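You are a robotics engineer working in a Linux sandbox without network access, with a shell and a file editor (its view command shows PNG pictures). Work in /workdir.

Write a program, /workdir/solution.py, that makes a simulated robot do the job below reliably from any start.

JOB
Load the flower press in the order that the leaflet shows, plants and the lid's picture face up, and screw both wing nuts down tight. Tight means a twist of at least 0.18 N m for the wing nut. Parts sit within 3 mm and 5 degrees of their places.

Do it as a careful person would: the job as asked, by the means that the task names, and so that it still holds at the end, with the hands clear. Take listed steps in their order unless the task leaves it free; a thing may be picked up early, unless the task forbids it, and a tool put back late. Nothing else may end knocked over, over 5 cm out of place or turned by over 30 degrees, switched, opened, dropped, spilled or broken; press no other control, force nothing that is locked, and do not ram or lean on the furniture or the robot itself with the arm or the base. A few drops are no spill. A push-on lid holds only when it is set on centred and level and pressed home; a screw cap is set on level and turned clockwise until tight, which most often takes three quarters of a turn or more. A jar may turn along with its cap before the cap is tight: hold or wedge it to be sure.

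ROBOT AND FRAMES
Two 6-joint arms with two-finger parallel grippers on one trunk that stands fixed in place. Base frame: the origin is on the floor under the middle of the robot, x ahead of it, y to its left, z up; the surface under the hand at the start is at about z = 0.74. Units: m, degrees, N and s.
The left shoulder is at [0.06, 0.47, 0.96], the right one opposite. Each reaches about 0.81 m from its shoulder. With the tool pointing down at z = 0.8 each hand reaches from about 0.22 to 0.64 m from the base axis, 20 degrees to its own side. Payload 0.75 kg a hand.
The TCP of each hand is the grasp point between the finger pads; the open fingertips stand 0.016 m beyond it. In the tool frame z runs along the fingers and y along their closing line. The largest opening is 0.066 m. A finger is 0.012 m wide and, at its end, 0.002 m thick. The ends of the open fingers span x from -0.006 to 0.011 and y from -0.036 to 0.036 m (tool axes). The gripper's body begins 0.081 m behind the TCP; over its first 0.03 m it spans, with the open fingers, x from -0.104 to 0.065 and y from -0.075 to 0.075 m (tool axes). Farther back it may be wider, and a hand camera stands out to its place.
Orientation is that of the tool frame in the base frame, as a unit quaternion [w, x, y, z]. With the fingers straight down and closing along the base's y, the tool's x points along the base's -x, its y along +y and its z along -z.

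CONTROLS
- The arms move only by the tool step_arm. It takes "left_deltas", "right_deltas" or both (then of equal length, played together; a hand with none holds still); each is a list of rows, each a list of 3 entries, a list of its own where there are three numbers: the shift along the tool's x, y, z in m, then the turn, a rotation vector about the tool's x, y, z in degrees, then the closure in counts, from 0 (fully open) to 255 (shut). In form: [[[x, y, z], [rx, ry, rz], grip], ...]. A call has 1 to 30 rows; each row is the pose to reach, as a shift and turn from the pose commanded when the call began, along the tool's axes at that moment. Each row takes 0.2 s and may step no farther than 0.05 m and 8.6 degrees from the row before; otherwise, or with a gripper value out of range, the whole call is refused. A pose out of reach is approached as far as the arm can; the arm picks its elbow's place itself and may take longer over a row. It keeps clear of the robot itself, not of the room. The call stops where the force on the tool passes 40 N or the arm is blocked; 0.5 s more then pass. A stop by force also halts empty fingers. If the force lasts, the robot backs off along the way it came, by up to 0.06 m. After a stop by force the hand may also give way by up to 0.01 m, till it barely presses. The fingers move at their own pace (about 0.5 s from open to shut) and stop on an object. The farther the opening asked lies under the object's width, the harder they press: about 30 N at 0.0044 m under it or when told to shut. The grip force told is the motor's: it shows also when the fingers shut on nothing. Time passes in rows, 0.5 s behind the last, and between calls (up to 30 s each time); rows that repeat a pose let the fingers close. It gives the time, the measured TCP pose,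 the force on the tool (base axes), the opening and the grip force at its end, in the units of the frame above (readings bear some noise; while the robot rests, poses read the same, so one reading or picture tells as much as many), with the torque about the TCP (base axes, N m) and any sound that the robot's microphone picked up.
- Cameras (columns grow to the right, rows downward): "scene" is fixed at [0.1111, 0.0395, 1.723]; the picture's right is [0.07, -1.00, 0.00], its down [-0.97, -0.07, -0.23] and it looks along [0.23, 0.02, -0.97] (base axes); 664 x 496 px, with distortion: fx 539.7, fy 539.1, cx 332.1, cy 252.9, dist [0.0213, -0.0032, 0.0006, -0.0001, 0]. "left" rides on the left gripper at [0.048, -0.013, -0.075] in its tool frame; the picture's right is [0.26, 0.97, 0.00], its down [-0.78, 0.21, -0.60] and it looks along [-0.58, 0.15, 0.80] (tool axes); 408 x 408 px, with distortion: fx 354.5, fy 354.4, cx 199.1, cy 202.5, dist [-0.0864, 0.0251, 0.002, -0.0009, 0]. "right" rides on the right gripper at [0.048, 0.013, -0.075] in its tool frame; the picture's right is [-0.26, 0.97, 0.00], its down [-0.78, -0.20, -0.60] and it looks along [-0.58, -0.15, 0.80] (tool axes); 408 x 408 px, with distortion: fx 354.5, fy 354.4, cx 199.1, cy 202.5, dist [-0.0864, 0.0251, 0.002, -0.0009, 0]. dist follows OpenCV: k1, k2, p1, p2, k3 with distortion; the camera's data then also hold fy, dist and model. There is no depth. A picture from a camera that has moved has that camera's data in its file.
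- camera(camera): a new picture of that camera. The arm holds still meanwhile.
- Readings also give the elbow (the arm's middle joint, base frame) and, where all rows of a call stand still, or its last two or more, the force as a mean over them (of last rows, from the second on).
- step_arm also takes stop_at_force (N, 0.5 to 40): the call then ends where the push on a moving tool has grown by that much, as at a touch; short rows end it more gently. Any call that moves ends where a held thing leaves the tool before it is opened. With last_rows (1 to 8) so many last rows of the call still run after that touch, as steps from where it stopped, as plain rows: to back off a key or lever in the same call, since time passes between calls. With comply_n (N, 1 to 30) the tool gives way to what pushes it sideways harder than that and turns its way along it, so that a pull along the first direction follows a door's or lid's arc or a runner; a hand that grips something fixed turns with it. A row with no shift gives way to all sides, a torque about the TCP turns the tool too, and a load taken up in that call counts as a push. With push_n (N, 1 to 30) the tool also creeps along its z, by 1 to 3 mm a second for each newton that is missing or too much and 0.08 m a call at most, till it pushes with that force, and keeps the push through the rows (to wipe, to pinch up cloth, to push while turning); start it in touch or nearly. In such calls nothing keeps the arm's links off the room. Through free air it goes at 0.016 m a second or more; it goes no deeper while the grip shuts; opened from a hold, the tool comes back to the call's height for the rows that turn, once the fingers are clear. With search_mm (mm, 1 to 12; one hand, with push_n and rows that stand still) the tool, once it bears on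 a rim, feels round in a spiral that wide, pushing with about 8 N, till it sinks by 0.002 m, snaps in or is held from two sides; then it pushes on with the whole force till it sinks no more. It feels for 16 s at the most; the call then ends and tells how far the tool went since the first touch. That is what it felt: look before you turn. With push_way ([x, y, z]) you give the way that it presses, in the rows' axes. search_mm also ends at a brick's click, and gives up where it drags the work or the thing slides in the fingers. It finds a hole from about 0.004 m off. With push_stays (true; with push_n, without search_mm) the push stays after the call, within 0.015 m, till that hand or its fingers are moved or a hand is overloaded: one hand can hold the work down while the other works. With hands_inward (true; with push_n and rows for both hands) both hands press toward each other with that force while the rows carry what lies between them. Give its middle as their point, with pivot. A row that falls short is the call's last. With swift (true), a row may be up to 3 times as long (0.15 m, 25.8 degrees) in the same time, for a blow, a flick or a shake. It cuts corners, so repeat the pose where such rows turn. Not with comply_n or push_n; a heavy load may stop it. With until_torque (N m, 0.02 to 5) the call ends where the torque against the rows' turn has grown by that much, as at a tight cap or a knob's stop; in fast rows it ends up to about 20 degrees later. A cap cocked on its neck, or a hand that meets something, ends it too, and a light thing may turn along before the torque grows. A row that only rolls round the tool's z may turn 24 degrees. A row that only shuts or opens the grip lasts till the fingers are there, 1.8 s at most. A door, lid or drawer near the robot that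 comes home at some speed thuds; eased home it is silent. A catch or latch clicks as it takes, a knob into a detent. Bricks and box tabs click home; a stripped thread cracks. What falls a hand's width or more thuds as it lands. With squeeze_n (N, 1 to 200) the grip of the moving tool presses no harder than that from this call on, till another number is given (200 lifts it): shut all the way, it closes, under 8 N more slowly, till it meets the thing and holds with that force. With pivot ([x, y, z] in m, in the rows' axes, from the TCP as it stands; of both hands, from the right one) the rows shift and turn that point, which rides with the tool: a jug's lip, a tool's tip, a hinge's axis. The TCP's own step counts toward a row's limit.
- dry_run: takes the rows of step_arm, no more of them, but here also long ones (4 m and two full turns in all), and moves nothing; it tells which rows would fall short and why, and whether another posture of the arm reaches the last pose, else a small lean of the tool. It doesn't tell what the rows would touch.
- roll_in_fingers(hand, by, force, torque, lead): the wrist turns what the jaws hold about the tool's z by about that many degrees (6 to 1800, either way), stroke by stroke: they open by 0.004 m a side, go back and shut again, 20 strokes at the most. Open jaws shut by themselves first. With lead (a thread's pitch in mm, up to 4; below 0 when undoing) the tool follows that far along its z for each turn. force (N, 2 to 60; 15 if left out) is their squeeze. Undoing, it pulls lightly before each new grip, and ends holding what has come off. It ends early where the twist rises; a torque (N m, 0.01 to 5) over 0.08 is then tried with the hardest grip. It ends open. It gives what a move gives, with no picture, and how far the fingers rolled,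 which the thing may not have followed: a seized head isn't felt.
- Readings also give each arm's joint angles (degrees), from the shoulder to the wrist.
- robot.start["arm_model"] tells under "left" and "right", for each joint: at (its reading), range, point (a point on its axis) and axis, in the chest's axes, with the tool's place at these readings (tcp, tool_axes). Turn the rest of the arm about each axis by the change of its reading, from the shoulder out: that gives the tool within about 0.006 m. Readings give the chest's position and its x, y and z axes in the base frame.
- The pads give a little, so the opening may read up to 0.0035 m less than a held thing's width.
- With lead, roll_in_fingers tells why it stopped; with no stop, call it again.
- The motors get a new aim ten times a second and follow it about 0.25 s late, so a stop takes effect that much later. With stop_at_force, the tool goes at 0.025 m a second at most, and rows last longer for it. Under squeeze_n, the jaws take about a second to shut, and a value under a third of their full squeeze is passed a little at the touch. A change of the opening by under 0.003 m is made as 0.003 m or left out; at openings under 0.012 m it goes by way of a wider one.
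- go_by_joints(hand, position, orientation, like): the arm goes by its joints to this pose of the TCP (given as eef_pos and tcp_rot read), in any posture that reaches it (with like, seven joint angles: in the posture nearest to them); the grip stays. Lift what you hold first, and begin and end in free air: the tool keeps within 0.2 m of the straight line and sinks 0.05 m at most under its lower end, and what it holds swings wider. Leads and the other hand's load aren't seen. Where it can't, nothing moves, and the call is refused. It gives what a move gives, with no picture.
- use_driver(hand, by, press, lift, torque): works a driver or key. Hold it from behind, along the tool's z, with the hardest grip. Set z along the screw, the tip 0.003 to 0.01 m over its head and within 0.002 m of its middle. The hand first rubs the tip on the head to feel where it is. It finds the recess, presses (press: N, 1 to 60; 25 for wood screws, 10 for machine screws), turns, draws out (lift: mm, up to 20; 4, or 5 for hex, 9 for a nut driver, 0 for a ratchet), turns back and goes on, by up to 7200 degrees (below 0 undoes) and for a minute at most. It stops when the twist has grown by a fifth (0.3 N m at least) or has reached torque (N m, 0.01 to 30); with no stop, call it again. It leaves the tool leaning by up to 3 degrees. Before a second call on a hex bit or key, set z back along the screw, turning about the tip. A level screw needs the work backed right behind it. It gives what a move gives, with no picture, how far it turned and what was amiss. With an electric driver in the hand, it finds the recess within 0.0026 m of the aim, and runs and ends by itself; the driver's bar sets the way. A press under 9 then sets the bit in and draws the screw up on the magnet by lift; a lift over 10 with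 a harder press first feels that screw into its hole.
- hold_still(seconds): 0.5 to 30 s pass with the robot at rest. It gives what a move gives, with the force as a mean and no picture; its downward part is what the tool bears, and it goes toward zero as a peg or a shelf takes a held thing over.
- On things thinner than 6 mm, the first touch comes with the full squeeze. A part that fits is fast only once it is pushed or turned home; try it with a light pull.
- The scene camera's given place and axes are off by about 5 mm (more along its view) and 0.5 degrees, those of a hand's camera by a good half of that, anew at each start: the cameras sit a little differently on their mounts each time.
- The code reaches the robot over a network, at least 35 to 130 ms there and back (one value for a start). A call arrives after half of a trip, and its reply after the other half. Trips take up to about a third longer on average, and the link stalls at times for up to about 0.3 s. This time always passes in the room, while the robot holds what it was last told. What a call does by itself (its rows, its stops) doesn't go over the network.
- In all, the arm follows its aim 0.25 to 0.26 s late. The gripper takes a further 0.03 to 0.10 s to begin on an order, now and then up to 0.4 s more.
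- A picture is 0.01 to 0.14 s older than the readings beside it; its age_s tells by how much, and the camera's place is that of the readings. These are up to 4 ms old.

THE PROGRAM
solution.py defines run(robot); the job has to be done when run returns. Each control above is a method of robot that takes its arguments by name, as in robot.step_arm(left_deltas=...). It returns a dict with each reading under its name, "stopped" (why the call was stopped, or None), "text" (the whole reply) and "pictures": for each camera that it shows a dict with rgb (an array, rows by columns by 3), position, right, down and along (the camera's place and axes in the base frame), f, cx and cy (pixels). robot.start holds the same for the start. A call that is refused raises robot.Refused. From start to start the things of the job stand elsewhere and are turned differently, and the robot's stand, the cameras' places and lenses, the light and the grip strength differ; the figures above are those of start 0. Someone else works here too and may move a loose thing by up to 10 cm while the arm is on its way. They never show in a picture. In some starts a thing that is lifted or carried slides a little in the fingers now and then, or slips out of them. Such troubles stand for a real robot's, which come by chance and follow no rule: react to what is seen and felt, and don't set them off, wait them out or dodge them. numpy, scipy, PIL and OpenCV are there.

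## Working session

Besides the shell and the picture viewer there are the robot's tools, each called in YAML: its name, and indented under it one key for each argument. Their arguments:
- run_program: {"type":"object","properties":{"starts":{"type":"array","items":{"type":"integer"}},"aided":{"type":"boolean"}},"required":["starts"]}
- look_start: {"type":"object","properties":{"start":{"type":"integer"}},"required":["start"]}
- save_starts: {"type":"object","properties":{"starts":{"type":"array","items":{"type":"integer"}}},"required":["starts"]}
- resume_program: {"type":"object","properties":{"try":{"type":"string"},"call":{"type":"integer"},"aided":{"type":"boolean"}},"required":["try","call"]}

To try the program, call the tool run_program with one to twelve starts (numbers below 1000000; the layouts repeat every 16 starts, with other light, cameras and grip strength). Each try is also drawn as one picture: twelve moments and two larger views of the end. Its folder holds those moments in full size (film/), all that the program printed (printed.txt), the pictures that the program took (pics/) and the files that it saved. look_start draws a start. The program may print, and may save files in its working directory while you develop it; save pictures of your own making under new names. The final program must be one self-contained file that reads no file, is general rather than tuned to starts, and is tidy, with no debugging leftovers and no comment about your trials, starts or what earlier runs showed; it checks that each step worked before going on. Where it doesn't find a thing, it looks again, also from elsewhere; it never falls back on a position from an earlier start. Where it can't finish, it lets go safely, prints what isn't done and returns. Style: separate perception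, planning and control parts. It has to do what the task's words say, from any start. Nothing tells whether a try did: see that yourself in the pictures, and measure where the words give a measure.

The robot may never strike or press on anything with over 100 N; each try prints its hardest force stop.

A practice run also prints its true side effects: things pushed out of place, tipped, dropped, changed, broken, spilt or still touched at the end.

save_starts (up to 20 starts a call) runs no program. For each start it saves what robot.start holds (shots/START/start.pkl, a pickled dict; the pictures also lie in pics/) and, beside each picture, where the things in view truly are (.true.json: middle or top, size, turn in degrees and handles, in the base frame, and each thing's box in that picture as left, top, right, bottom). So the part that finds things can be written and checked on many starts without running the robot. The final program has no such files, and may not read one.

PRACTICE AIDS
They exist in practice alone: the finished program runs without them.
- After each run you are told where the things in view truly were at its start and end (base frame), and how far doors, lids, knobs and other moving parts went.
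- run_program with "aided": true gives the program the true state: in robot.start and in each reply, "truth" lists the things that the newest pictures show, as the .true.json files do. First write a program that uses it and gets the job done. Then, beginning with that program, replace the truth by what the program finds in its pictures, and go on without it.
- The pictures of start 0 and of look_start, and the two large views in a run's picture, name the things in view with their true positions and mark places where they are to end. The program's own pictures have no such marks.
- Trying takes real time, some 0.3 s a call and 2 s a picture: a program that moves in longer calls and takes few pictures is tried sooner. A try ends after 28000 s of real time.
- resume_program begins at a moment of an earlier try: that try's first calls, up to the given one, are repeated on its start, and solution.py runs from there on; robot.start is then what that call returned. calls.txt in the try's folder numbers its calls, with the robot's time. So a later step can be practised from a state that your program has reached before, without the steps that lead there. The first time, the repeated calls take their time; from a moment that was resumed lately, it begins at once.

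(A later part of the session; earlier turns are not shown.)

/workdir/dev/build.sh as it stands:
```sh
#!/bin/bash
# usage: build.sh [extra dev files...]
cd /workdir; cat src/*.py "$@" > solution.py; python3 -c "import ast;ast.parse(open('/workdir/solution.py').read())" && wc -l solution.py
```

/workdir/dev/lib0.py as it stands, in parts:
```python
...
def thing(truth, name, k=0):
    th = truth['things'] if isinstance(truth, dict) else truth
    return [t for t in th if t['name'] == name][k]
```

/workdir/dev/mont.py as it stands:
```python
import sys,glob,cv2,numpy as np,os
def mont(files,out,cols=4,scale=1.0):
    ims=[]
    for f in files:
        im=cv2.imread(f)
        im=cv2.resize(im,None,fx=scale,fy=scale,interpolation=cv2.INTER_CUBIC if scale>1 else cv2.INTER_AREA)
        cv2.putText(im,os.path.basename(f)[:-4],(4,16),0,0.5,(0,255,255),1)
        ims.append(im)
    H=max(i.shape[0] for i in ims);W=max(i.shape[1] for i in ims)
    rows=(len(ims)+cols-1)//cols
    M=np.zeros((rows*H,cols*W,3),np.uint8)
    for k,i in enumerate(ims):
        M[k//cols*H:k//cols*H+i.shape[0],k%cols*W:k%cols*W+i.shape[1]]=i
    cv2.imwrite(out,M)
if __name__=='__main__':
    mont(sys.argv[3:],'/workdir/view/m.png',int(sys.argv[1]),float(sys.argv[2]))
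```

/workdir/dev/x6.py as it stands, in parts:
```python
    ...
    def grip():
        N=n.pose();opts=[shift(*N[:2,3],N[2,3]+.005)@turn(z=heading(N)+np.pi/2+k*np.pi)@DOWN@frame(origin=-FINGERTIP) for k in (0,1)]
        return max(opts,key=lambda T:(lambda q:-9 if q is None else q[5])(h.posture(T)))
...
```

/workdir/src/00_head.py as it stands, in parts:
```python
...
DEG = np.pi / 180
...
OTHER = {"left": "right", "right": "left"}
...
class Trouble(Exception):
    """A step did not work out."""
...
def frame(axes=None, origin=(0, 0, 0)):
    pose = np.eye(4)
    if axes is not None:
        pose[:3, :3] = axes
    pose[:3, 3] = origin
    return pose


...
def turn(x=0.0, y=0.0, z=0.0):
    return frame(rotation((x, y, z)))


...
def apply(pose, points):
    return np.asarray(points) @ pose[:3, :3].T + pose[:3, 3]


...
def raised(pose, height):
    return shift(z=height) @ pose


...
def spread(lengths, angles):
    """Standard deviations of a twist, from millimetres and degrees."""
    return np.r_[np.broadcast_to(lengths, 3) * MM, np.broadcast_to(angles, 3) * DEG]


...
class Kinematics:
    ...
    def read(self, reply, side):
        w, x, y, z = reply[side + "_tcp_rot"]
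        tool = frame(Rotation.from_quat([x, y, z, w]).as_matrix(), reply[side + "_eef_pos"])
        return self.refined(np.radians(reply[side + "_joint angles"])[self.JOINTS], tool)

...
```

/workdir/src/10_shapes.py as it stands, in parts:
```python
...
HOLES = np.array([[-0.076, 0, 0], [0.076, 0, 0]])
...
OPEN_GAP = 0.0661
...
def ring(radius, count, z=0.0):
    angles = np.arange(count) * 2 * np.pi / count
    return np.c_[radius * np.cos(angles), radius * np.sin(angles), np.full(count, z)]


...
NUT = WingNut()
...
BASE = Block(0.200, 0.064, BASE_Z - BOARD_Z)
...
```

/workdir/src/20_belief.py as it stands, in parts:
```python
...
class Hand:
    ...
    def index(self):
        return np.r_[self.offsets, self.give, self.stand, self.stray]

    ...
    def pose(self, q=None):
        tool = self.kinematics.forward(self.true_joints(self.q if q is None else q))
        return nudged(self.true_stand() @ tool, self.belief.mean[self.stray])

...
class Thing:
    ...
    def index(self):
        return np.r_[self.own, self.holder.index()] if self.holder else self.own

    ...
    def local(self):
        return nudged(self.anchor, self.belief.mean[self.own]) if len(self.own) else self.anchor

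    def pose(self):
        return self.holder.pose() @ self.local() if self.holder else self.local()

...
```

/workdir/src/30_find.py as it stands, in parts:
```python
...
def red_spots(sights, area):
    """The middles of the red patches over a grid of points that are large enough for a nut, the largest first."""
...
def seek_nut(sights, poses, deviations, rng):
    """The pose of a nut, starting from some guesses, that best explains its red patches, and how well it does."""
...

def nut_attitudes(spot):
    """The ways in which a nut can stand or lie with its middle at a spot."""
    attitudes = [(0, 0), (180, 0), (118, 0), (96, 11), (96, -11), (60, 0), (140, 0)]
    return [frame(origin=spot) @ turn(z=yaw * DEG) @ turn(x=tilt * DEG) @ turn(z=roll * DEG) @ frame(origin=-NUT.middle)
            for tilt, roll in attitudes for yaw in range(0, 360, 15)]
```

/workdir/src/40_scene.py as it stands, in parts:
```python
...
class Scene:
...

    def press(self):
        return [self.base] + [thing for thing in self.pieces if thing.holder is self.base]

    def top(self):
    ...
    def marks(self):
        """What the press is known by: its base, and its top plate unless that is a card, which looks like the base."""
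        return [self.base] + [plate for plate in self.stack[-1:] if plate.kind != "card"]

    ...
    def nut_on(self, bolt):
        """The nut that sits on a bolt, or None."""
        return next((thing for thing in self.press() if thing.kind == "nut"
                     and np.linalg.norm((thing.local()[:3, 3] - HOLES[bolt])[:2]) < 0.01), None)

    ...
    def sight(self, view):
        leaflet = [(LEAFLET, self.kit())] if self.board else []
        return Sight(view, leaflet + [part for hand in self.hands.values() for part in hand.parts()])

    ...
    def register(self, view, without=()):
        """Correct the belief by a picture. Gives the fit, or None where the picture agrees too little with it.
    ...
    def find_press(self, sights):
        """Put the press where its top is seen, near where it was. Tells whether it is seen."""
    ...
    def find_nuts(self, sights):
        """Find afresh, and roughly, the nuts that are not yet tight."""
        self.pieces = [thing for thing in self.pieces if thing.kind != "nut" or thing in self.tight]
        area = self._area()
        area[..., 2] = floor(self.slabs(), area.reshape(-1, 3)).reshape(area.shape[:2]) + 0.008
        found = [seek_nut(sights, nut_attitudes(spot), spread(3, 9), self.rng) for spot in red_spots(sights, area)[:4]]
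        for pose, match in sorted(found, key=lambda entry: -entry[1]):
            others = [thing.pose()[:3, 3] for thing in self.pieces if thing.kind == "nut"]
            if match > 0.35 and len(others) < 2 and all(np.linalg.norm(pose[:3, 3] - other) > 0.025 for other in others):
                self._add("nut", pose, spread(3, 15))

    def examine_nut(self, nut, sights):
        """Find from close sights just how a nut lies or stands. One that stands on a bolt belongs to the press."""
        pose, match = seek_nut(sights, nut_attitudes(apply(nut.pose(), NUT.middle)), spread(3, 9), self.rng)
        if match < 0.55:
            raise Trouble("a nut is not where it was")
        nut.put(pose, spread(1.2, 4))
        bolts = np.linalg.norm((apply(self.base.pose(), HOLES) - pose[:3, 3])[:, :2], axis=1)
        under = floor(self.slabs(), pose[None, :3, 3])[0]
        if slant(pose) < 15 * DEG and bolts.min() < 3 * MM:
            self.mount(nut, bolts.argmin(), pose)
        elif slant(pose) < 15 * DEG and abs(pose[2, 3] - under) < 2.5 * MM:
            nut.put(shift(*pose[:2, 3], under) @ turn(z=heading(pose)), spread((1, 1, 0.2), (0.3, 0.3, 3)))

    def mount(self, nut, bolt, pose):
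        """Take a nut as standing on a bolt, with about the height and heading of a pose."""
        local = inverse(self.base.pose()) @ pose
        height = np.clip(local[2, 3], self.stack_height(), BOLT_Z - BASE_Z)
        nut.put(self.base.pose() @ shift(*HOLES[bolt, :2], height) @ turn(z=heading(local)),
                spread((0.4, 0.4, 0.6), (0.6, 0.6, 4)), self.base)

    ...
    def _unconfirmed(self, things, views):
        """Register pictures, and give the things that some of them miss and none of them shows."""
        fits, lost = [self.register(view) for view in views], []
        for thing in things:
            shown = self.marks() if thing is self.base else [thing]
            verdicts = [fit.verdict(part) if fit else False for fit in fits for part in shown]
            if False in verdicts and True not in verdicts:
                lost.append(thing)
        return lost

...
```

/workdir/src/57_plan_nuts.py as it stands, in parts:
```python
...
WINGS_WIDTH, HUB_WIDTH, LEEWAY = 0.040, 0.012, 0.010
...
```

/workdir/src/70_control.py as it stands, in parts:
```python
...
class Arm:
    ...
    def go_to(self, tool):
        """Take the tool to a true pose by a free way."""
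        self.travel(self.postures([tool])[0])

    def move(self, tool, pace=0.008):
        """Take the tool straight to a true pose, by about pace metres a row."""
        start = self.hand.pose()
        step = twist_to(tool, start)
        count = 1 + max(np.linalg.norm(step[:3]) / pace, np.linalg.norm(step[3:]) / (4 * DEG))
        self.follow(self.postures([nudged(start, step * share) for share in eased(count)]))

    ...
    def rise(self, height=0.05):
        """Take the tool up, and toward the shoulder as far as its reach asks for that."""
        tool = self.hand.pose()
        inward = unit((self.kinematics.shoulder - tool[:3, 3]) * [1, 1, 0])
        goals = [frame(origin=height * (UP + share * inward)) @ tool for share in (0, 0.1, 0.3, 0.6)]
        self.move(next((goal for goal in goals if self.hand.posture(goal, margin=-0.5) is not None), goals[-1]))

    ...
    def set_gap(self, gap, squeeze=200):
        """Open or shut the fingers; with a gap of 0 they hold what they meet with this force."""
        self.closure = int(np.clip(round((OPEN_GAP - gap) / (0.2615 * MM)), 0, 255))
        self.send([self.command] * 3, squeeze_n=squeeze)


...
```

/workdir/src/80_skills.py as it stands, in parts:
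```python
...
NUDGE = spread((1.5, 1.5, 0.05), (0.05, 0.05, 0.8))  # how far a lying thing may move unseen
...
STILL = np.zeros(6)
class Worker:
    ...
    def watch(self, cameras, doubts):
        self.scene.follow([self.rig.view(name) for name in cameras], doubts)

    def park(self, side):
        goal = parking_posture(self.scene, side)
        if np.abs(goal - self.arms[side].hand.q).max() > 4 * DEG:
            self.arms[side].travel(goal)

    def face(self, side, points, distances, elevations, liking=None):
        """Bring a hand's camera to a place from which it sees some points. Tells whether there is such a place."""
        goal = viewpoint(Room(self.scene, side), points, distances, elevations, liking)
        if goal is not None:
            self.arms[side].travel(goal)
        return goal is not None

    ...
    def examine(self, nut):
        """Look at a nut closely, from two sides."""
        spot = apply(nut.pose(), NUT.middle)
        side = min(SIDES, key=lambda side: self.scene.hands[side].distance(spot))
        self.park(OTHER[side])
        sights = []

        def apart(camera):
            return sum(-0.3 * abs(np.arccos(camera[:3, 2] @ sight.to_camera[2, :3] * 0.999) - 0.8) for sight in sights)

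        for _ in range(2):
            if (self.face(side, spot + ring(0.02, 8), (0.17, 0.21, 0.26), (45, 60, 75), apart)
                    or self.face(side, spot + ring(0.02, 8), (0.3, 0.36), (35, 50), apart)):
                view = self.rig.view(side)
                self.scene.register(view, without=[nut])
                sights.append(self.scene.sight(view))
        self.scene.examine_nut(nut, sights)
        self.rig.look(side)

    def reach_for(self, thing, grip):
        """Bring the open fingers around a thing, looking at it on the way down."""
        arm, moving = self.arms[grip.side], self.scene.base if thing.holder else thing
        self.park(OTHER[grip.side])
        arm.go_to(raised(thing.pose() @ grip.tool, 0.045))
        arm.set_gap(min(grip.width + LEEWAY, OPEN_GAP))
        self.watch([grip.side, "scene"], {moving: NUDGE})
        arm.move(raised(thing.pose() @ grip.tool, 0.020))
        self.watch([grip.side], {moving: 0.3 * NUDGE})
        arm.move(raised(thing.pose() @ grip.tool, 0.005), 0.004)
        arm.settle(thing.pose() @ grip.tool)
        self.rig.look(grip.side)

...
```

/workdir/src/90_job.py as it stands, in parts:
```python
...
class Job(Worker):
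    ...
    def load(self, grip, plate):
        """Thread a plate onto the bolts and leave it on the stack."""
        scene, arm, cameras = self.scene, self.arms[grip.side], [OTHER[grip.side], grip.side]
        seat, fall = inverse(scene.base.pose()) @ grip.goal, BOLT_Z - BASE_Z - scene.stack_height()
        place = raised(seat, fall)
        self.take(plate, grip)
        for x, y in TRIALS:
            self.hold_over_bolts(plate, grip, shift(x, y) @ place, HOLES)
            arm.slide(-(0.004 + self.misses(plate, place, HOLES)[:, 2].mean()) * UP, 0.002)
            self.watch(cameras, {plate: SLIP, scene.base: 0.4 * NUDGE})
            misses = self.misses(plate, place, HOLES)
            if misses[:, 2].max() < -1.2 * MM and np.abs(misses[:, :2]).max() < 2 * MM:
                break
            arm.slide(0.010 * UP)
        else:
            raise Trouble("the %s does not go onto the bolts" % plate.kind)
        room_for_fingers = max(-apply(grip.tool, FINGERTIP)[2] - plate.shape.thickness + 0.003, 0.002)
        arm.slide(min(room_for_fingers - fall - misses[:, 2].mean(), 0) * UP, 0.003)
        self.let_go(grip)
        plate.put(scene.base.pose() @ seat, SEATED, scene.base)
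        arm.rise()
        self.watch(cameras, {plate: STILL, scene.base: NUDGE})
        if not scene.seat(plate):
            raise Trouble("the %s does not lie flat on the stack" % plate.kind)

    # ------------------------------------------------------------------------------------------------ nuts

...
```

```bash
cd /workdir; grep -v " pic " runs/032_start6/log.txt | cut -c1-170 | head -230
```

```text
 500    0  EXAMINE nut@[435 -46 749] t98
 508 1018  => nut@[435 -46 748] t94
 508 1018    vs nut[0 1 0] y0 t94/96
 508 1018  EXAMINE nut@[521 332 757] t116
 516 1042  => nut@[521 333 759] t119
 516 1042    vs nut[1 1 2] y2 t119/118
 516 1042  MOVE_NUT nut@[435 -46 748] t94 left
 516 1042    TAKE nut@[435 -46 748] t94 grip(right w40 lean94 x-0 c2.0)->[334  -4 754] t90 lean4
 523 1074        vs nut[0 1 1] y-0 t94/96
 525 1076        vs nut[0 1 1] y-0 t94/96
 532 1084        vs nut[0 0 1] y-0 t95/97
 532 1084    SET_DOWN nut@[434 -48 791] t95 grip(right w40 lean94 x1 c0.0)->[334  -4 754] t90 lean4
 535 1090        vs nut[0 0 1] y0 t90/92
 540 1099  EXAMINE nut@[334  -4 754] t90
 548 1118  => nut@[331  -7 752] t96
 548 1118    vs nut[ 0  0 -2] y0 t96/96
 548 1118  MOVE_NUT nut@[331  -7 752] t96 left
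 548 1118    TAKE nut@[331  -7 752] t96 grip(right w40 lean78 x0 c12.6)->[328 116 758] t21 lean57
 555 1139        vs nut[ 0  0 -1] y0 t97/96
 557 1141        vs nut[0 0 0] y0 t98/96
 566 1151        vs nut[0 0 1] y-1 t97/97
 566 1151    SET_DOWN nut@[330 -12 793] t97 grip(right w40 lean77 x1 c5.8)->[294   1 749] t21 lean56
 569 1164        vs nut[0 0 1] y1 t23/22
 574 1172  EXAMINE nut@[294   1 749] t21
 583 1196  => nut@[294  -2 746] t0
 583 1196    vs nut[-1 -1  0] y-1 t0/0
 583 1196  MOVE_NUT nut@[521 333 759] t119 left
 583 1196    TAKE nut@[521 333 759] t119 grip(left w40 lean101 x-0 c1.2)->[378 111 754] t90 lean12
 588 1212        vs nut[1 1 1] y1 t118/118
 590 1214        vs nut[1 1 1] y1 t119/118
 598 1222        vs nut[-1  1  2] y1 t119/117
 598 1222    SET_DOWN nut@[518 333 803] t119 grip(left w40 lean102 x0 c0.1)->[378 111 754] t90 lean12
 600 1228        vs nut[0 0 2] y1 t90/89
 606 1238  EXAMINE nut@[378 111 754] t90
 613 1254  => nut@[379 111 754] t93
 613 1254    vs nut[ 0 -1  1] y-1 t93/96
 613 1254  MOVE_NUT nut@[379 111 754] t93 left
 613 1254    TAKE nut@[379 111 754] t93 grip(left w40 lean69 x-1 c6.1)->[417 407 748] t14 lean55
 620 1277        vs nut[1 0 1] y-1 t94/96
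 622 1280        vs nut[1 0 2] y-0 t95/96
 632 1290        vs nut[1 0 2] y0 t97/96
 632 1290    SET_DOWN nut@[377 112 800] t97 grip(left w40 lean71 x-1 c5.2)->[370 203 749] t21 lean51
 635 1299        vs nut[-1  0  0] y0 t21/21
 640 1307  EXAMINE nut@[370 203 749] t21
 647 1327  => nut@[364 205 768] t162
 647 1327    vs nut[0 3 2] y-5 t162/0
 647 1327  MOVE_NUT nut@[364 205 768] t162 left
 647 1327  PRINT Trying again, as a wing nut is out of reach
 647 1327  RECOVER
 653 1343  SURVEY
 675 1401    FIND_PRESS 
 675 1401    -> True
 675 1401  => base@[501 205 758] t0 nut@[368 202 746] t4 nut@[293   0 747] t5
 675 1401    vs nut[1 1 0] y-1 t4/0 nut[0 2 1] y1 t5/0
 675 1401  EXAMINE nut@[368 202 746] t4
 683 1424  => nut@[368 202 746] t0
 683 1424    vs nut[1 1 0] y1 t0/0
 683 1424  EXAMINE nut@[293   0 747] t5
 691 1448  => nut@[293  -2 746] t0
 691 1448    vs nut[0 1 0] y0 t0/0
 691 1448  START_NUT nut@[368 202 746] t0 0 left
 691 1448    TAKE nut@[368 202 746] t0 grip(left w40 lean0 x0 c0.0)
 698 1465        vs nut[1 1 0] y0 t0/0
 700 1468        vs nut[1 1 0] y0 t0/0
 707 1476        vs nut[0 1 1] y0 t2/0
 707 1476    HOLD_OVER_BOLTS nut@[366 202 793] t2 grip(left w40 lean0 x0 c0.0) [-76.   0.  34.] 
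 713 1492        vs base[1 0 0] y0 t0/0 nut[1 1 0] y-0 t1/2
 718 1500        vs nut[0 0 0] y-0 t0/1
 718 1500      miss [-0.2  0.2  3.6]
 718 1500    miss [-0.2  0.2  3.6]
 721 1502      vs nut[0 1 0] y-0 t1/0 base[2 1 0] y-0 t0/0
 721 1502    miss [ 0.1 -0.9 -0.9]
 727 1528  SCREW_DOWN 0 left
 728 1528      vs base[1 0 0] y-1 t0/0 nut[ 0 -1 -1] y1 t1/0
 731 1535      vs base[1 0 0] y-1 t0/0 nut[0 0 0] y0 t0/0
 733 1538    STROKE left
 735 1548      twist 0.05 roll -89 gap 38.9 [3.6, -1.8, -1.0]
 735 1548    -> False
 737 1550      vs base[1 0 0] y0 t0/0 nut[0 0 0] y0 t0/0
 740 1557      vs base[1 1 0] y0 t0/0 nut[0 1 0] y-0 t0/0
 742 1560    STROKE left
 744 1572      twist 0.07 roll -89 gap 38.9 [4.9, -1.5, 0.5]
 744 1572    -> False
 746 1573      vs base[1 0 0] y-1 t0/0 nut[ 0  0 -1] y1 t1/0
 749 1580      vs base[0 1 0] y-1 t0/0 nut[0 1 0] y0 t0/0
 750 1583    STROKE left
 752 1593      twist 0.05 roll -89 gap 38.8 [3.5, 0.0, 0.3]
 752 1593    -> False
 754 1594      vs base[0 0 0] y-0 t0/0 nut[0 0 0] y1 t0/0
 757 1601      vs base[0 1 0] y-0 t0/0 nut[0 1 0] y0 t0/0
 760 1606    STROKE left
 762 1616      twist 0.06 roll -90 gap 38.9 [2.1, -1.1, -0.1]
 762 1616    -> False
 764 1618      vs base[1 0 0] y0 t0/0 nut[ 1  0 -1] y1 t0/0
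 767 1625      vs base[1 0 0] y0 t0/0 nut[1 1 0] y0 t0/0
 769 1628    STROKE left
 771 1640      twist 0.05 roll -88 gap 38.9 [3.8, -1.2, -0.7]
 771 1640    -> False
 773 1641      vs base[0 0 0] y-1 t0/0 nut[0 0 0] y1 t0/0
 776 1648      vs base[0 1 0] y-1 t0/0 nut[0 1 0] y1 t0/0
 778 1652    STROKE left
 780 1662      twist 0.03 roll -89 gap 38.9 [2.5, -1.1, -0.2]
 780 1662    -> False
 782 1664      vs base[1 0 0] y-1 t0/0 nut[ 0  0 -1] y0 t0/0
 785 1670      vs base[1 1 0] y-1 t0/0 nut[0 1 0] y-0 t0/0
 786 1673    STROKE left
 788 1685      twist 0.04 roll -90 gap 38.9 [4.1, -0.9, -0.1]
 788 1685    -> False
 790 1687      vs base[0 0 0] y0 t0/0 nut[0 0 0] y-0 t0/0
 793 1694      vs base[1 1 0] y0 t0/0 nut[0 1 0] y-0 t0/0
 795 1697    STROKE left
 797 1710      twist 0.09 roll -89 gap 38.9 [3.8, -0.7, 0.3]
 797 1710    -> False
 799 1711      vs base[0 0 0] y-0 t0/0 nut[ 1  0 -1] y0 t0/0
 802 1718      vs base[0 0 0] y-0 t0/0 nut[ 1  1 -1] y-0 t0/0
 806 1723    STROKE left
 808 1734      twist 0.10 roll -89 gap 38.9 [3.1, -1.9, -2.2]
 808 1734    -> False
 810 1736      vs base[0 0 0] y1 t0/0 nut[1 0 0] y-0 t0/0
 813 1743      vs base[0 1 0] y1 t0/0 nut[1 1 0] y-0 t0/0
 815 1746    STROKE left
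 816 1752      TEXT stopped in row 13 (left hand): the torque grew by the amount asked; the commanded pose is now the measured one
 816 1752    -> True
 816 1752    TIGHTEN grip(left w40 lean0 x0 c0.0)
 818 1754      twist 0.15 roll 40 gap 38.4 [-0.8, -0.5, -0.5]
 819 1755      twist 0.14 roll 37 gap 38.4 [-0.6, 0.3, -0.1]
 820 1756      twist 0.19 roll 32 gap 38.4 [-0.7, 0.4, 0.2]
 821 1758      twist 0.23 roll 28 gap 38.4 [-0.2, 0.0, 0.5]
 822 1759      twist 0.23 roll 25 gap 38.4 [0.3, -0.6, -0.4]
 823 1760      twist 0.28 roll 21 gap 38.4 [-1.6, 0.6, 1.2]
 824 1761      twist 0.30 roll 17 gap 38.4 [-0.6, 0.1, 0.7]
 825 1762      twist 0.30 roll 13 gap 38.4 [-1.9, 0.0, -0.8]
 826 1763      twist 0.39 roll 9 gap 38.4 [0.9, -1.5, 0.4]
 826 1763    -> True
 831 1768      vs base[0 0 0] y0 t0/0 nut[0 1 0] y-2 t1/0
 831 1768  START_NUT nut@[293  -2 746] t0 1 left
 831 1768    TAKE nut@[293  -2 746] t0 grip(left w40 lean0 x0 c0.0)
 835 1774        vs nut[1 0 0] y-0 t0/0
 837 1777        vs nut[1 0 0] y-1 t1/0
 844 1784        vs nut[0 0 0] y-0 t1/0
 844 1784    HOLD_OVER_BOLTS nut@[295  -2 790] t1 grip(left w40 lean0 x0 c0.0) [76.  0. 34.] 
 851 1805        vs base[0 0 0] y0 t0/0 nut[0 1 0] y-1 t2/0
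 858 1816        vs nut[0 0 0] y0 t0/2
 858 1816      miss [0.2 0.3 3.2]
 858 1816    miss [0.2 0.3 3.2]
 861 1819      vs nut[1 1 0] y1 t1/0 base[0 1 0] y0 t0/0
 861 1819    miss [ 0.1 -0.2 -1.7]
 867 1844  SCREW_DOWN 1 left
 868 1844    _SEARCH base@[487 213 758] t0 [486.4 214.9 758.3] 
 868 1844      FIND_PRESS 
 868 1844      -> False
 868 1844    -> False
 868 1844      vs base[0 0 0] y0 t0/0 nut[ 0  0 -1] y-0 t0/0
 868 1844    !! the base is not where it was
 868 1844  PRINT Trying again, as the base is not where it was
 868 1844  RECOVER
 874 1853  SURVEY
 896 1912    FIND_PRESS 
 896 1912    -> True
 896 1912  => base@[488 213 758] t0 nut@[506 287 786] t1 nut@[470 141 791] t6
 896 1912    vs nut[0 1 0] y-1 t1/0 nut[1 0 0] y1 t6/0
 896 1912  EXAMINE nut@[470 141 791] t6
 902 1929  => nut@[470 139 791] t0
 902 1929    vs nut[1 0 0] y-2 t0/0
 902 1929  SCREW_DOWN 1 left
 907 1939      vs base[0 1 0] y0 t0/0
 909 1941      vs base[0 1 0] y0 t0/0
 916 1947      vs base[0 1 0] y0 t0/0 nut[1 0 0] y-1 t1/0
 917 1950    STROKE left
 919 1964      twist -0.02 roll -89 gap 38.9 [0.7, -1.1, 1.0]
 919 1964    -> False
 921 1965    _SEARCH base@[488 215 758] t0 [487.6 213.4 758.1] 
 921 1965      FIND_PRESS 
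 921 1965      -> False
 921 1965    -> False
 921 1965      vs base[-1  0  0] y1 t0/0 nut[ 1 -1  0] y0 t0/0
 921 1965    !! the base is not where it was
 921 1965  PRINT Trying again, as the base is not where it was
 921 1965  RECOVER
 927 1975  SURVEY
 949 2030    FIND_PRESS 
 949 2030    -> True
 949 2030  => base@[488 216 758] t0 nut@[508 290 786] t1 nut@[469 143 790] t5
 949 2030    vs nut[1 0 0] y-1 t1/0 nut[1 0 0] y1 t5/0
 949 2030  EXAMINE nut@[469 143 790] t5
 955 2047  => nut@[469 142 791] t0
 955 2047    vs nut[1 0 1] y-1 t0/0
 955 2047  SCREW_DOWN 1 left
 960 2058      vs base[0 1 0] y1 t0/0
 962 2060      vs base[0 1 0] y1 t0/0
 966 2064      vs base[0 1 0] y1 t0/0 nut[0 0 0] y0 t1/0
 967 2066    STROKE left
 969 2080      twist 0.04 roll -88 gap 38.9 [2.2, -1.2, -0.3]
 969 2080    -> False
 971 2081    _SEARCH base@[489 216 758] t0 [487.7 216.  758. ] 
 971 2081      FIND_PRESS 
 971 2081      -> False
 971 2081    -> False
 971 2081      vs base[0 0 0] y0 t0/0 nut[1 0 0] y0 t0/0
 971 2081    !! the base is not where it was
 971 2081  PRINT Trying again, as the base is not where it was
 971 2081  RECOVER
 977 2092  SURVEY
 999 2149    FIND_PRESS 
 999 2149    -> True
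 999 2149  => base@[489 217 758] t0 nut@[509 290 786] t1 nut@[470 144 790] t6
 999 2149    vs nut[1 1 0] y-1 t1/0 nut[1 1 0] y-0 t6/0
 999 2149  EXAMINE nut@[470 144 790] t6
1005 2166  => nut@[470 143 790] t0
1005 2166    vs nut[1 1 0] y-1 t0/0
1005 2166  SCREW_DOWN 1 left
1010 2176      vs base[0 1 0] y0 t0/0
1012 2179      vs base[0 1 0] y0 t0/0
1019 2185      vs base[0 0 0] y0 t0/0 nut[1 0 0] y0 t1/0
1024 2191    STROKE left
1026 2203      twist 0.06 roll -89 gap 38.9 [2.5, -1.1, 0.5]
1026 2203    -> False
1028 2205    _SEARCH base@[489 215 758] t0 [489.1 216.5 758.1] 
1028 2205      FIND_PRESS 
1028 2205      -> False
1028 2205    -> False
1028 2205      vs base[0 1 0] y-0 t0/0 nut[0 0 0] y-0 t0/0
1028 2205    !! the base is not where it was
1028 2205  PRINT Trying again, as the base is not where it was
1028 2205  RECOVER
1034 2215  SURVEY
1056 2271    FIND_PRESS 
1056 2271    -> True
1056 2271  => base@[489 215 758] t0 nut@[510 289 786] t1 nut@[470 143 789] t6
1056 2271    vs nut[1 0 0] y-1 t1/0 nut[1 0 0] y0 t6/0
```

```bash
cd /workdir; awk '$1>=858 && $1<=868' runs/032_start6/moves.txt | cut -c1-200; awk '$1>=721 && $1<=735' runs/032_start6/moves.txt | cut -c1-200; awk '$1>=860 && $1<=921' runs/032_start6/log.txt | grep " pic " | cut -c1-150; grep -v " pic " runs/032_start6/log.txt | cut -c1-170 | tail -75; python3 dev/mont.py 4 0.8 runs/032_start6/v06{42,43,44,45,46,47}*.jpg runs/032_start6/v08{60,61,68}*.jpg runs/032_start6/v09{16,21}*.jpg 2>&1 | tail -1
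```

```text
859 l n6 q [ 37.9  45.4  67.9  -0.4  69.4 136.4] cmd-q [ 0.4 -0.1  1.7  0.4 -1.  -0.3] F [-1.2, 0.3, 4.8] gap 38.9 
862 r n24 q [  5.8 -20.6 123.8  19.5  82.9  -2. ] cmd-q [ 0.3 -0.1 -0.  -1.3  0.2  1.1] F [2.1, 0.5, -0.6] gap 65.6 
863 r n10 q [ -1.4 -38.4 135.6   1.   83.6  -1. ] cmd-q [ 1.3  0.4 -0.4 -1.5  0.6  1.4] F [1.3, -0.6, 1.2] gap 65.6 
864 l n24 q [38.2 46.1 66.6 -0.9 68.6 41.6] cmd-q [ 0.5  0.1  0.8  0.3 -0.6 -1.1] F [-1.1, 0.9, 3.9] gap 38.9 
865 l n24 q [ 38.4  45.4  68.2  -0.   67.3 -53.9] cmd-q [ 0.5 -1.1  1.2  0.5 -0.3 -1.1] F [3.4, -1.4, 1.1] gap 38.8 
866 l n10 q [ 38.3  45.2  68.6   0.4  67.4 -89.5] cmd-q [ 0.  -1.1  1.2  0.5 -0.2 -1.4] F [2.3, -3.8, -0.4] gap 38.6 
867 l n3 q [ 38.3  45.1  68.6   0.1  67.3 -89.5] cmd-q [ 0.  -1.1  1.2  0.7 -0.1 -1.4] F [0.9, 0.7, -0.4] gap 55.6 
722 r n24 q [ 17.3   0.8 100.8  42.6  63.9  33.9] cmd-q [ 0.1 -0.6  0.1 -1.   0.   0.2] F [3.1, 1.7, -0.1] gap 65.6 
723 r n19 q [ -1.  -38.5 136.    1.9  83.3  -2.3] cmd-q [ 0.9  0.2 -0.4 -1.4  0.8  1. ] F [1.3, 1.2, 0.3] gap 65.6 
724 l n24 q [22.4 37.7 82.5 -0.3 61.1 40.4] cmd-q [ 0.4  0.4  0.2  0.1 -0.9 -0.5] F [-5.0, 2.5, 5.0] gap 38.8 
725 l n24 q [ 22.6  37.7  82.6   0.5  60.8 -54.6] cmd-q [ 0.6 -1.   0.9  0.3  0.1 -0.6] F [4.8, -1.7, 0.1] gap 38.8 
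726 l n10 q [ 22.7  37.5  82.9   0.7  61.  -90.1] cmd-q [ 0.6 -0.9  0.8  0.1  0.1 -0.5] F [3.8, -1.0, 1.8] gap 38.8 
727 l n3 q [ 22.8  37.5  83.1   0.6  61.1 -90.6] cmd-q [ 0.4 -0.8  0.5  0.2  0.1 -0.1] F [2.3, -1.4, -0.5] gap 55.8 
729 l n24 q [22.6 38.  81.9 -1.  62.1 77. ] cmd-q [-0.1 -1.4  1.   0.1 -0.3  0.4] F [3.2, -2.1, -0.9] gap 55.8 
730 l n3 q [22.6 38.  82.1 -0.9 62.3 90.9] cmd-q [-0.1 -1.4  0.8  0.3 -0.3  0.4] F [3.0, -1.8, -1.1] gap 55.8 
732 l n2 q [22.3 37.8 82.3 -0.5 62.1 89.7] cmd-q [-0.1 -1.5  1.   0.3 -0.6 -0.2] F [4.5, -1.1, -1.7] gap 55.8 
733 l n3 q [22.2 37.6 82.7 -0.2 61.8 89.4] cmd-q [-0.  -1.2  0.6  0.1 -0.3  0.1] F [1.0, -0.8, -0.3] gap 38.9 
734 l n24 q [22.6 38.1 81.7 -0.1 62.2 -5.5] cmd-q [ 0.5 -0.2  0.3  0.  -0.5 -0.6] F [-2.1, 1.7, 0.3] gap 38.9 
735 l n22 q [ 22.9  37.3  83.2   0.   61.  -89.4] cmd-q [ 0.5 -1.2  0.5  0.2 -0.  -0.1] F [3.6, -1.8, -1.0] gap 38.9 
 861 1819    pic right 0.86 504 | base 28/29 lid 33/47 nut 53/83 nut 63/78
 861 1819    pic left 0.97 281 | base 28/28 lid 51/60 nut 79/80
 868 1844    pic left 0.92 209 | lid 20/30 nut 94/103
 878 1862    pic scene 0.92 900 | base 70/81 lid 116/116 nut 69/109 nut 86/112
 881 1870    pic left 0.89 613 | base 68/68 lid 109/113 nut 43/95 nut 30/50
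 883 1873    pic left 0.92 629 | base 44/46 lid 106/106 nut 76/102 nut 67/87
 885 1877    pic left 0.96 425 | base 51/52 lid 91/91 nut 24/25 nut 79/96
 890 1896    pic right 0.97 791 | base 68/68 lid 109/111 nut 66/78 nut 94/101
 892 1900    pic right 0.95 424 | base 36/36 lid 65/67 nut 79/91
 894 1903    pic right 0.97 686 | base 69/69 lid 113/113 nut 72/86 nut 92/101
 899 1925    pic left 0.95 216 | base 36/41 lid 65/71
 901 1929    pic left 0.93 243 | base 26/28 lid 42/58
 902 1929    pic left 0.88 322 | base 28/28 lid 43/58 nut 75/102
 907 1939    pic left 0.91 369 | lid 79/79 nut 51/82 nut 101/103
 907 1939    pic scene 0.98 314 | 
 909 1941    pic left 0.95 367 | base 21/21 lid 72/75 nut 53/71 nut 103/103
 915 1947    pic left 0.93 315 | base 21/21 lid 58/68 nut 37/48 nut 102/103
 916 1947    pic left 0.95 318 | base 21/21 lid 64/68 nut 36/45 nut 103/103
 921 1965    pic left 0.93 219 | lid 23/30 nut 93/103
1270 2762    FIND_PRESS 
1270 2762    -> True
1270 2762  => base@[495 220 758] t0 nut@[516 293 786] t1 nut@[475 148 787] t4
1270 2762    vs nut[0 1 0] y-1 t1/0 nut[1 1 0] y-1 t4/0
1270 2762  EXAMINE nut@[475 148 787] t4
1276 2779  => nut@[474 147 788] t0
1276 2779    vs nut[0 0 1] y-0 t0/0
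1276 2779  SCREW_DOWN 1 left
1281 2789      vs base[0 1 0] y-0 t0/0
1283 2792      vs base[1 1 0] y-0 t0/0
1287 2795      vs base[1 1 0] y-0 t0/0 nut[0 0 0] y-0 t0/0
1288 2797    STROKE left
1290 2810      twist 0.05 roll -88 gap 38.9 [3.0, -1.8, -2.3]
1290 2810    -> False
1292 2811    _SEARCH base@[495 220 758] t0 [494.8 220.1 758.1] 
1292 2811      FIND_PRESS 
1292 2811      -> False
1292 2811    -> False
1292 2811      vs base[0 1 0] y0 t0/0 nut[0 0 0] y-0 t1/0
1292 2811    !! the base is not where it was
1292 2811  PRINT Trying again, as the base is not where it was
1292 2811  RECOVER
1298 2822  SURVEY
1321 2884    FIND_PRESS 
1321 2884    -> True
1321 2884  => base@[495 220 758] t0 nut@[517 293 786] t1 nut@[474 149 786] t7
1321 2884    vs nut[0 1 0] y-1 t1/0 nut[ 1  1 -1] y1 t7/0
1321 2884  EXAMINE nut@[474 149 786] t7
1327 2903  => nut@[472 148 787] t0
1327 2903    vs nut[0 0 0] y-0 t0/0
1327 2903  SCREW_DOWN 1 left
1332 2914      vs base[0 1 0] y0 t0/0
1334 2916      vs base[0 1 0] y0 t0/0
1338 2919      vs base[0 1 0] y0 t0/0 nut[0 0 0] y-0 t0/0
1339 2922    STROKE left
1341 2937      twist 0.06 roll -89 gap 36.9 [2.5, -0.7, 0.0]
1341 2937    -> False
1343 2938    _SEARCH base@[495 221 758] t0 [494.7 220.6 758.1] 
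1343 2938      FIND_PRESS 
1343 2938      -> False
1343 2938    -> False
1343 2938      vs base[0 0 0] y0 t0/0 nut[0 0 0] y-1 t1/0
1343 2938    !! the base is not where it was
1343 2938  PRINT Trying again, as the base is not where it was
1343 2938  RECOVER
1349 2948  SURVEY
1373 3014    FIND_PRESS 
1373 3014    -> True
1373 3014  => base@[495 221 758] t0 nut@[519 293 786] t1 nut@[473 149 786] t5
1373 3014    vs nut[1 1 0] y-0 t1/0 nut[0 1 0] y2 t5/0
1373 3014  EXAMINE nut@[473 149 786] t5
1381 3044  => nut@[472 148 786] t0
1381 3044    vs nut[0 1 0] y1 t0/0
1381 3044  SCREW_DOWN 1 left
1387 3062      vs base[0 0 0] y0 t0/0
1389 3064      vs base[0 0 0] y0 t0/0
1396 3071      vs base[0 0 0] y0 t0/0 nut[0 1 0] y-0 t1/0
1397 3073    STROKE left
1398 3079      TEXT stopped in row 16 (left hand): the torque grew by the amount asked; the commanded pose is now the measured one
1398 3079    -> True
1398 3079    TIGHTEN grip(left w40 lean0 x0 c0.0)
1400 3081      twist 0.19 roll 29 gap 38.4 [1.2, -2.5, 1.1]
1401 3082      twist 0.22 roll 25 gap 38.4 [1.4, -1.0, 2.2]
1402 3084      twist 0.25 roll 21 gap 38.4 [-1.6, 0.6, -0.5]
1403 3085      twist 0.27 roll 17 gap 38.4 [-1.7, -0.2, -0.1]
1404 3086      twist 0.34 roll 13 gap 38.4 [-2.2, 2.0, -0.9]
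1405 3087      twist 0.38 roll 9 gap 38.4 [-2.1, 1.1, 0.7]
1405 3087    -> True
1410 3092      vs base[-8  4  0] y6 t0/0 nut[-1  0  0] y-0 t1/0
1410 3092  SLIDE_PRESS [0. 0. 0.]
1414 3100      vs base[-1  0  0] y1 t0/0
1416 3102      vs base[-1  0  0] y1 t0/0
1429 3118      vs base[0 0 0] y0 t0/0
1431 3125  PRINT The press is loaded and both wing nuts are tight.
1431 3125  PRINT calls 1431 robot s 3125 real s 2190
```

```bash
cd /workdir; ls runs/032_start6/ | grep -E "v06[34]|v0868|v0921|v1410|v1409"; python3 dev/mont.py 3 1 $(ls runs/032_start6/v064[1-7]*.jpg) runs/032_start6/v0868*.jpg runs/032_start6/v1409*.jpg runs/032_start6/v1410*.jpg
```

```text
v0630_left.jpg
v0632_left.jpg
v0635_left.jpg
v0643_left.jpg
v0646_left.jpg
v0647_left.jpg
v0868_left.jpg
v0921_left.jpg
v1409_left.jpg
v1410_scene.jpg
```

View /workdir/view/m.png

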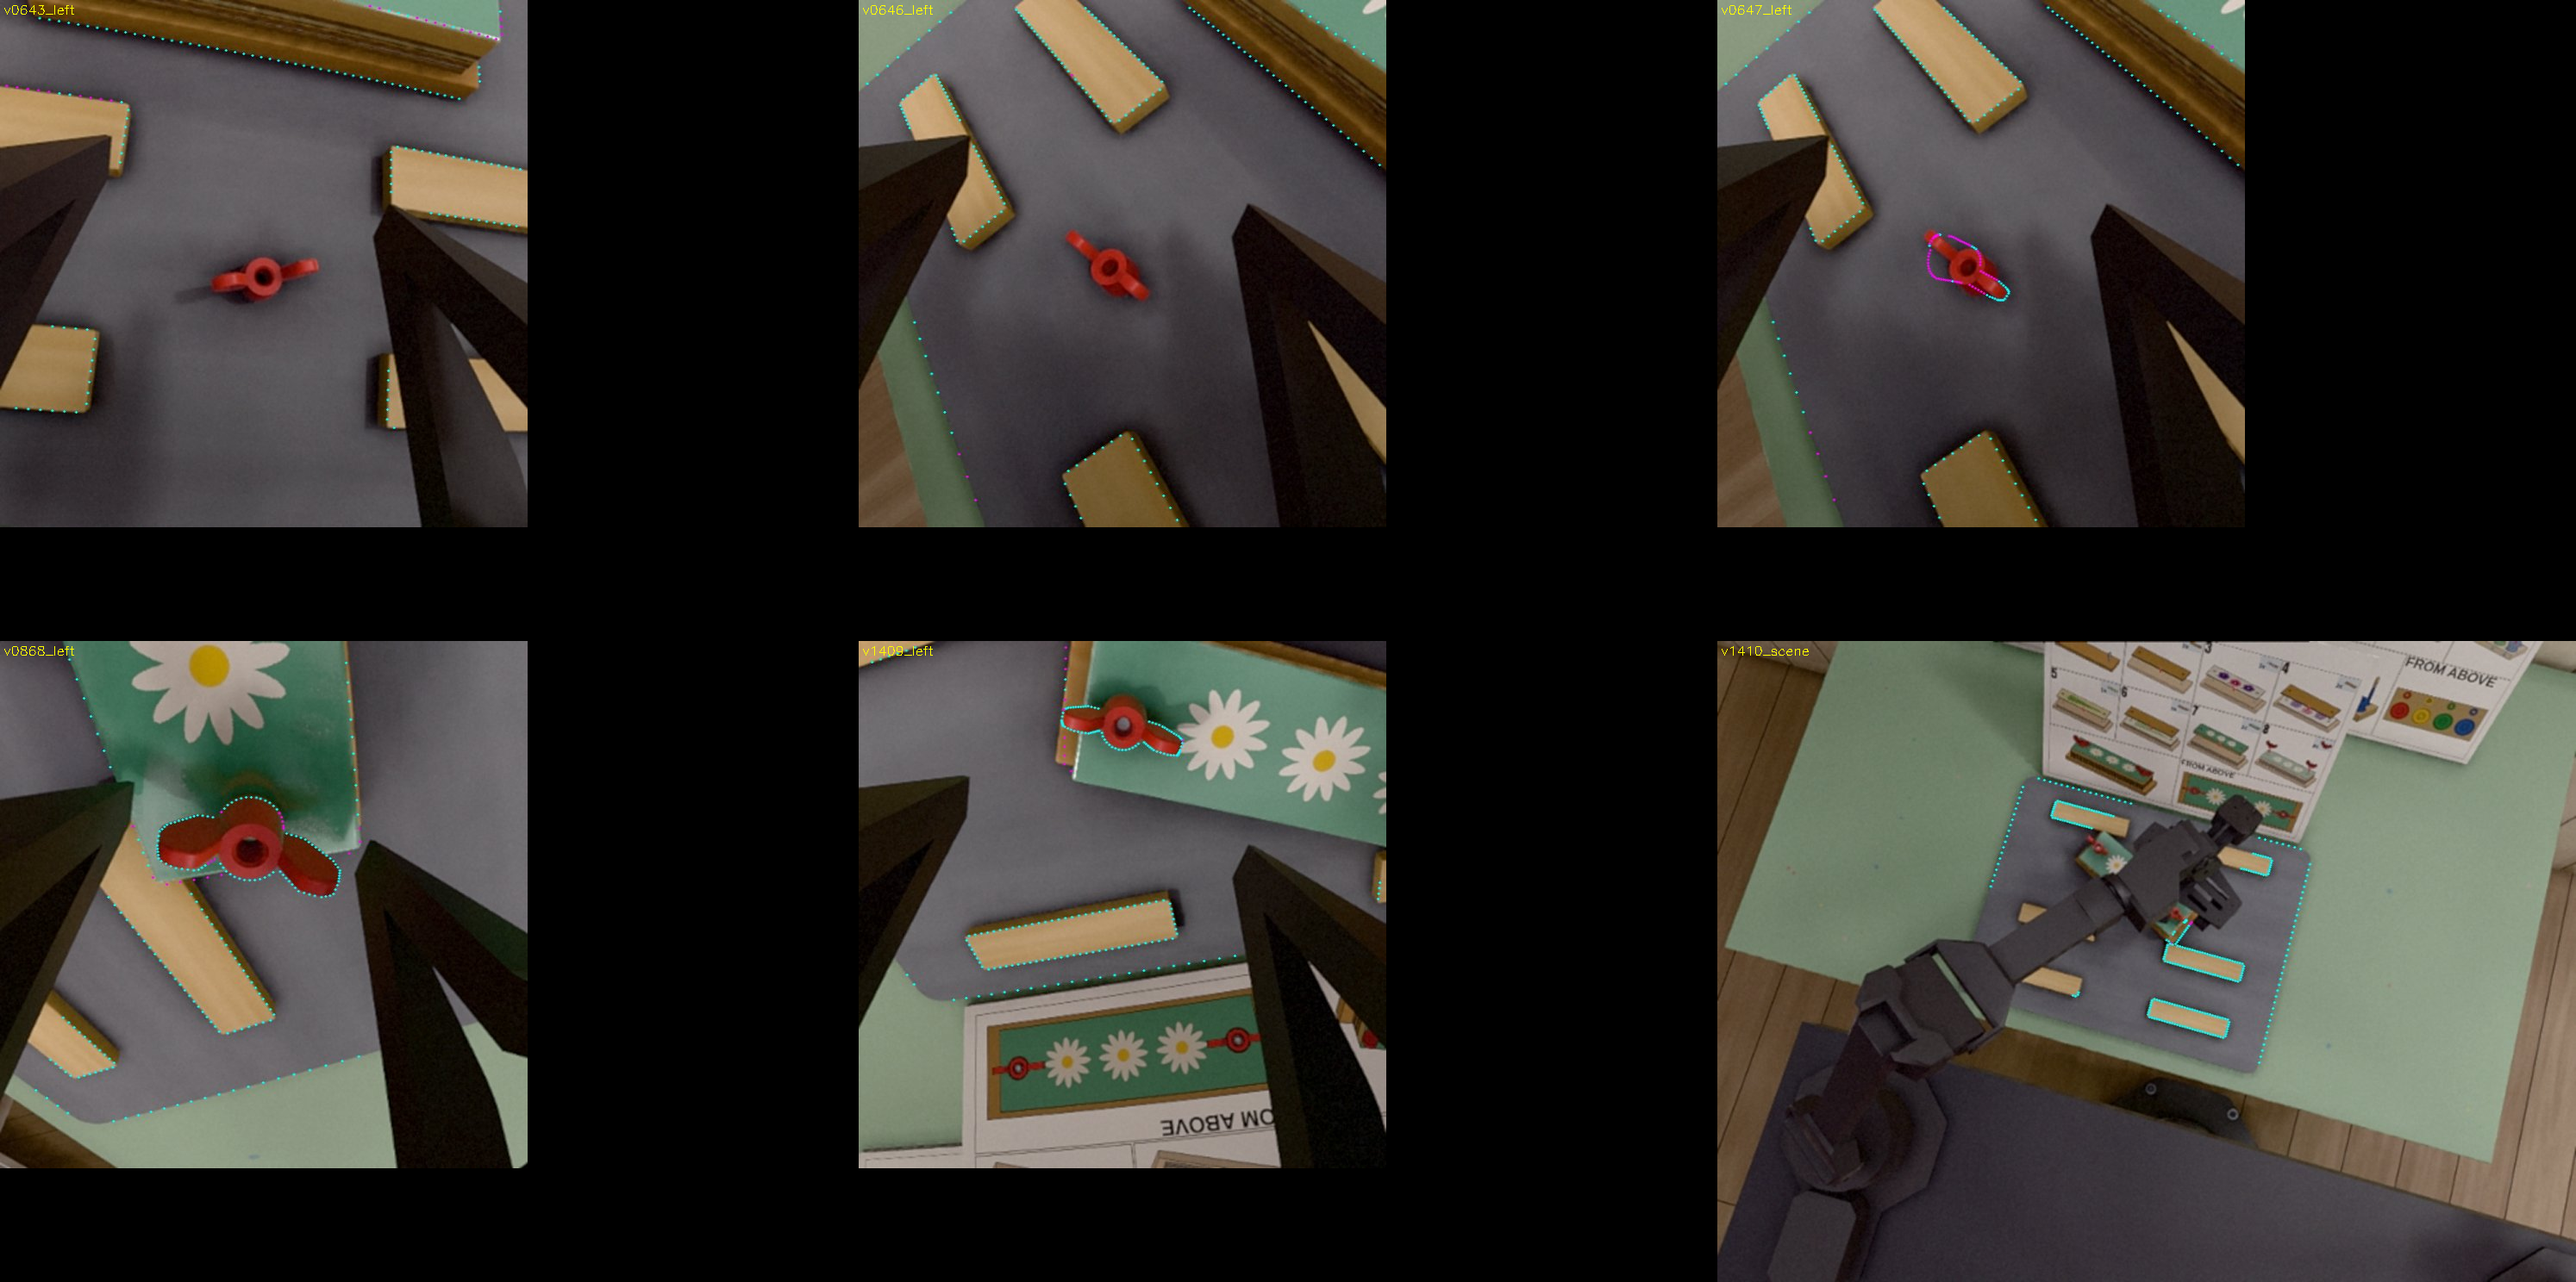

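```bash
cd /workdir; python3 - <<'E'
def sub(f,a,b,n=1):
    s=open(f).read(); assert s.count(a)>=1,(f,a); open(f,'w').write(s.replace(a,b) if n==0 else s.replace(a,b,n))
f='src/30_find.py'
s=open(f).read();a=s.index('def nut_attitudes')
s=s[:a]+'''def find_nut(sights, spot, rng):
    """The pose of a nut with its middle near a spot, and how well it explains the sights.

    Standing, lying and upside down are searched apart, as their silhouettes can be much alike.
    """
    found = []
    for attitudes in ([(0, 0)], [(118, 0), (96, 11), (96, -11), (60, 0)], [(140, 0), (180, 0)]):
        guesses = [frame(origin=spot) @ turn(z=yaw * DEG) @ turn(x=tilt * DEG) @ turn(z=roll * DEG)
                   @ frame(origin=-NUT.middle) for tilt, roll in attitudes for yaw in range(0, 360, 15)]
        found.append(seek_nut(sights, guesses, spread(3, 9), rng))
    return max(found, key=lambda entry: entry[1])
'''
open(f,'w').write(s)
f='src/40_scene.py'
sub(f,'[seek_nut(sights, nut_attitudes(spot), spread(3, 9), self.rng) for spot in red_spots(sights, area)[:4]]','[find_nut(sights, spot, self.rng) for spot in red_spots(sights, area)[:4]]')
sub(f,'seek_nut(sights, nut_attitudes(apply(nut.pose(), NUT.middle)), spread(3, 9), self.rng)','find_nut(sights, apply(nut.pose(), NUT.middle), self.rng)')
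f='src/80_skills.py'
sub(f,'sum(-0.3 * abs(np.arccos','sum(-0.5 * abs(np.arccos')
sub(f,'''        for _ in range(2):
            if (self.face(side, spot + ring(0.02, 8), (0.17, 0.21, 0.26), (45, 60, 75), apart)
                    or self.face(side, spot + ring(0.02, 8), (0.3, 0.36), (35, 50), apart)):''','''        for elevations in ((35, 45), (45, 60, 75)):
            if (self.face(side, spot + ring(0.02, 8), (0.17, 0.21, 0.26), elevations, apart)
                    or self.face(side, spot + ring(0.02, 8), (0.3, 0.36), (35, 50, 65), apart)):''')
sub(f,'''    def reach_for(self, thing, grip):''','''    def review_press(self, side):
        """Stand back and find the press again, which may have turned or slid."""
        scene = self.scene
        self.face(side, apply(scene.base.pose(), BASE.rim), (0.26, 0.32, 0.38), (45, 60))
        views = [self.rig.view(camera) for camera in (side, "scene")]
        for view in views:
            scene.register(view, without=scene.press())
        if not scene.find_press([scene.sight(view) for view in views]):
            raise Trouble("the press is not where it was")

    def reach_for(self, thing, grip):''')
sub(f,'''        arm, moving = self.arms[grip.side], self.scene.base if thing.holder else thing
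        self.park(OTHER[grip.side])
        arm.go_to(raised(thing.pose() @ grip.tool, 0.045))
        arm.set_gap(min(grip.width + LEEWAY, OPEN_GAP))
        self.watch([grip.side, "scene"], {moving: NUDGE})
        arm.move(raised(thing.pose() @ grip.tool, 0.020))
        self.watch([grip.side], {moving: 0.3 * NUDGE})''','''        arm, moving = self.arms[grip.side], self.scene.base if thing.holder else thing
        self.park(OTHER[grip.side])
        arm.go_to(raised(thing.pose() @ grip.tool, 0.045))
        arm.set_gap(min(grip.width + LEEWAY, OPEN_GAP))
        self.watch([grip.side, "scene"], {moving: NUDGE})
        arm.move(raised(thing.pose() @ grip.tool, 0.020))
        self.watch([grip.side], {moving: 0.3 * NUDGE})''')
f='src/40_scene.py'
sub(f,'''            shown = self.marks() if thing is self.base else [thing]
''','''            shown = self.marks() + self.press()[len(self.stack) + 1:] if thing is self.base else [thing]
''')
sub(f,'''    def press(self):
        return [self.base] + [thing for thing in self.pieces if thing.holder is self.base]
''','''    def mounted(self):
        return [thing for thing in self.pieces if thing.kind == "nut" and thing.holder is self.base]

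    def press(self):
        return [self.base] + self.stack + self.mounted()
''')
sub(f,'self.marks() + self.press()[len(self.stack) + 1:] if','self.marks() + self.mounted() if')
sub(f,'''        return next((thing for thing in self.press() if thing.kind == "nut"
                     and np.linalg.norm((thing.local()[:3, 3] - HOLES[bolt])[:2]) < 0.01), None)''','''        return next((nut for nut in self.mounted() if nut.local()[0, 3] * HOLES[bolt, 0] > 0), None)''')
f='src/90_job.py'
sub(f,'''                arm.rise()
                arm.set_gap(OPEN_GAP)
                self.watch([side, "scene"], {scene.base: 5 * NUDGE, nut: STILL})
                if nut''','''                arm.rise()
                arm.set_gap(OPEN_GAP)
                self.review_press(side)
                scene.mount(nut, bolt, pose)
                self.watch([side], {nut: spread((0, 0, 1), (0, 0, 3))})
                if nut''')
sub(f,'''        arm.rise()
        self.watch([grip.side, "scene"], {scene.base: STILL})
''','''        arm.rise()
        self.review_press(grip.side)
''')
E
dev/build.sh dev/dbg.py
```

```text
2601 solution.py
```

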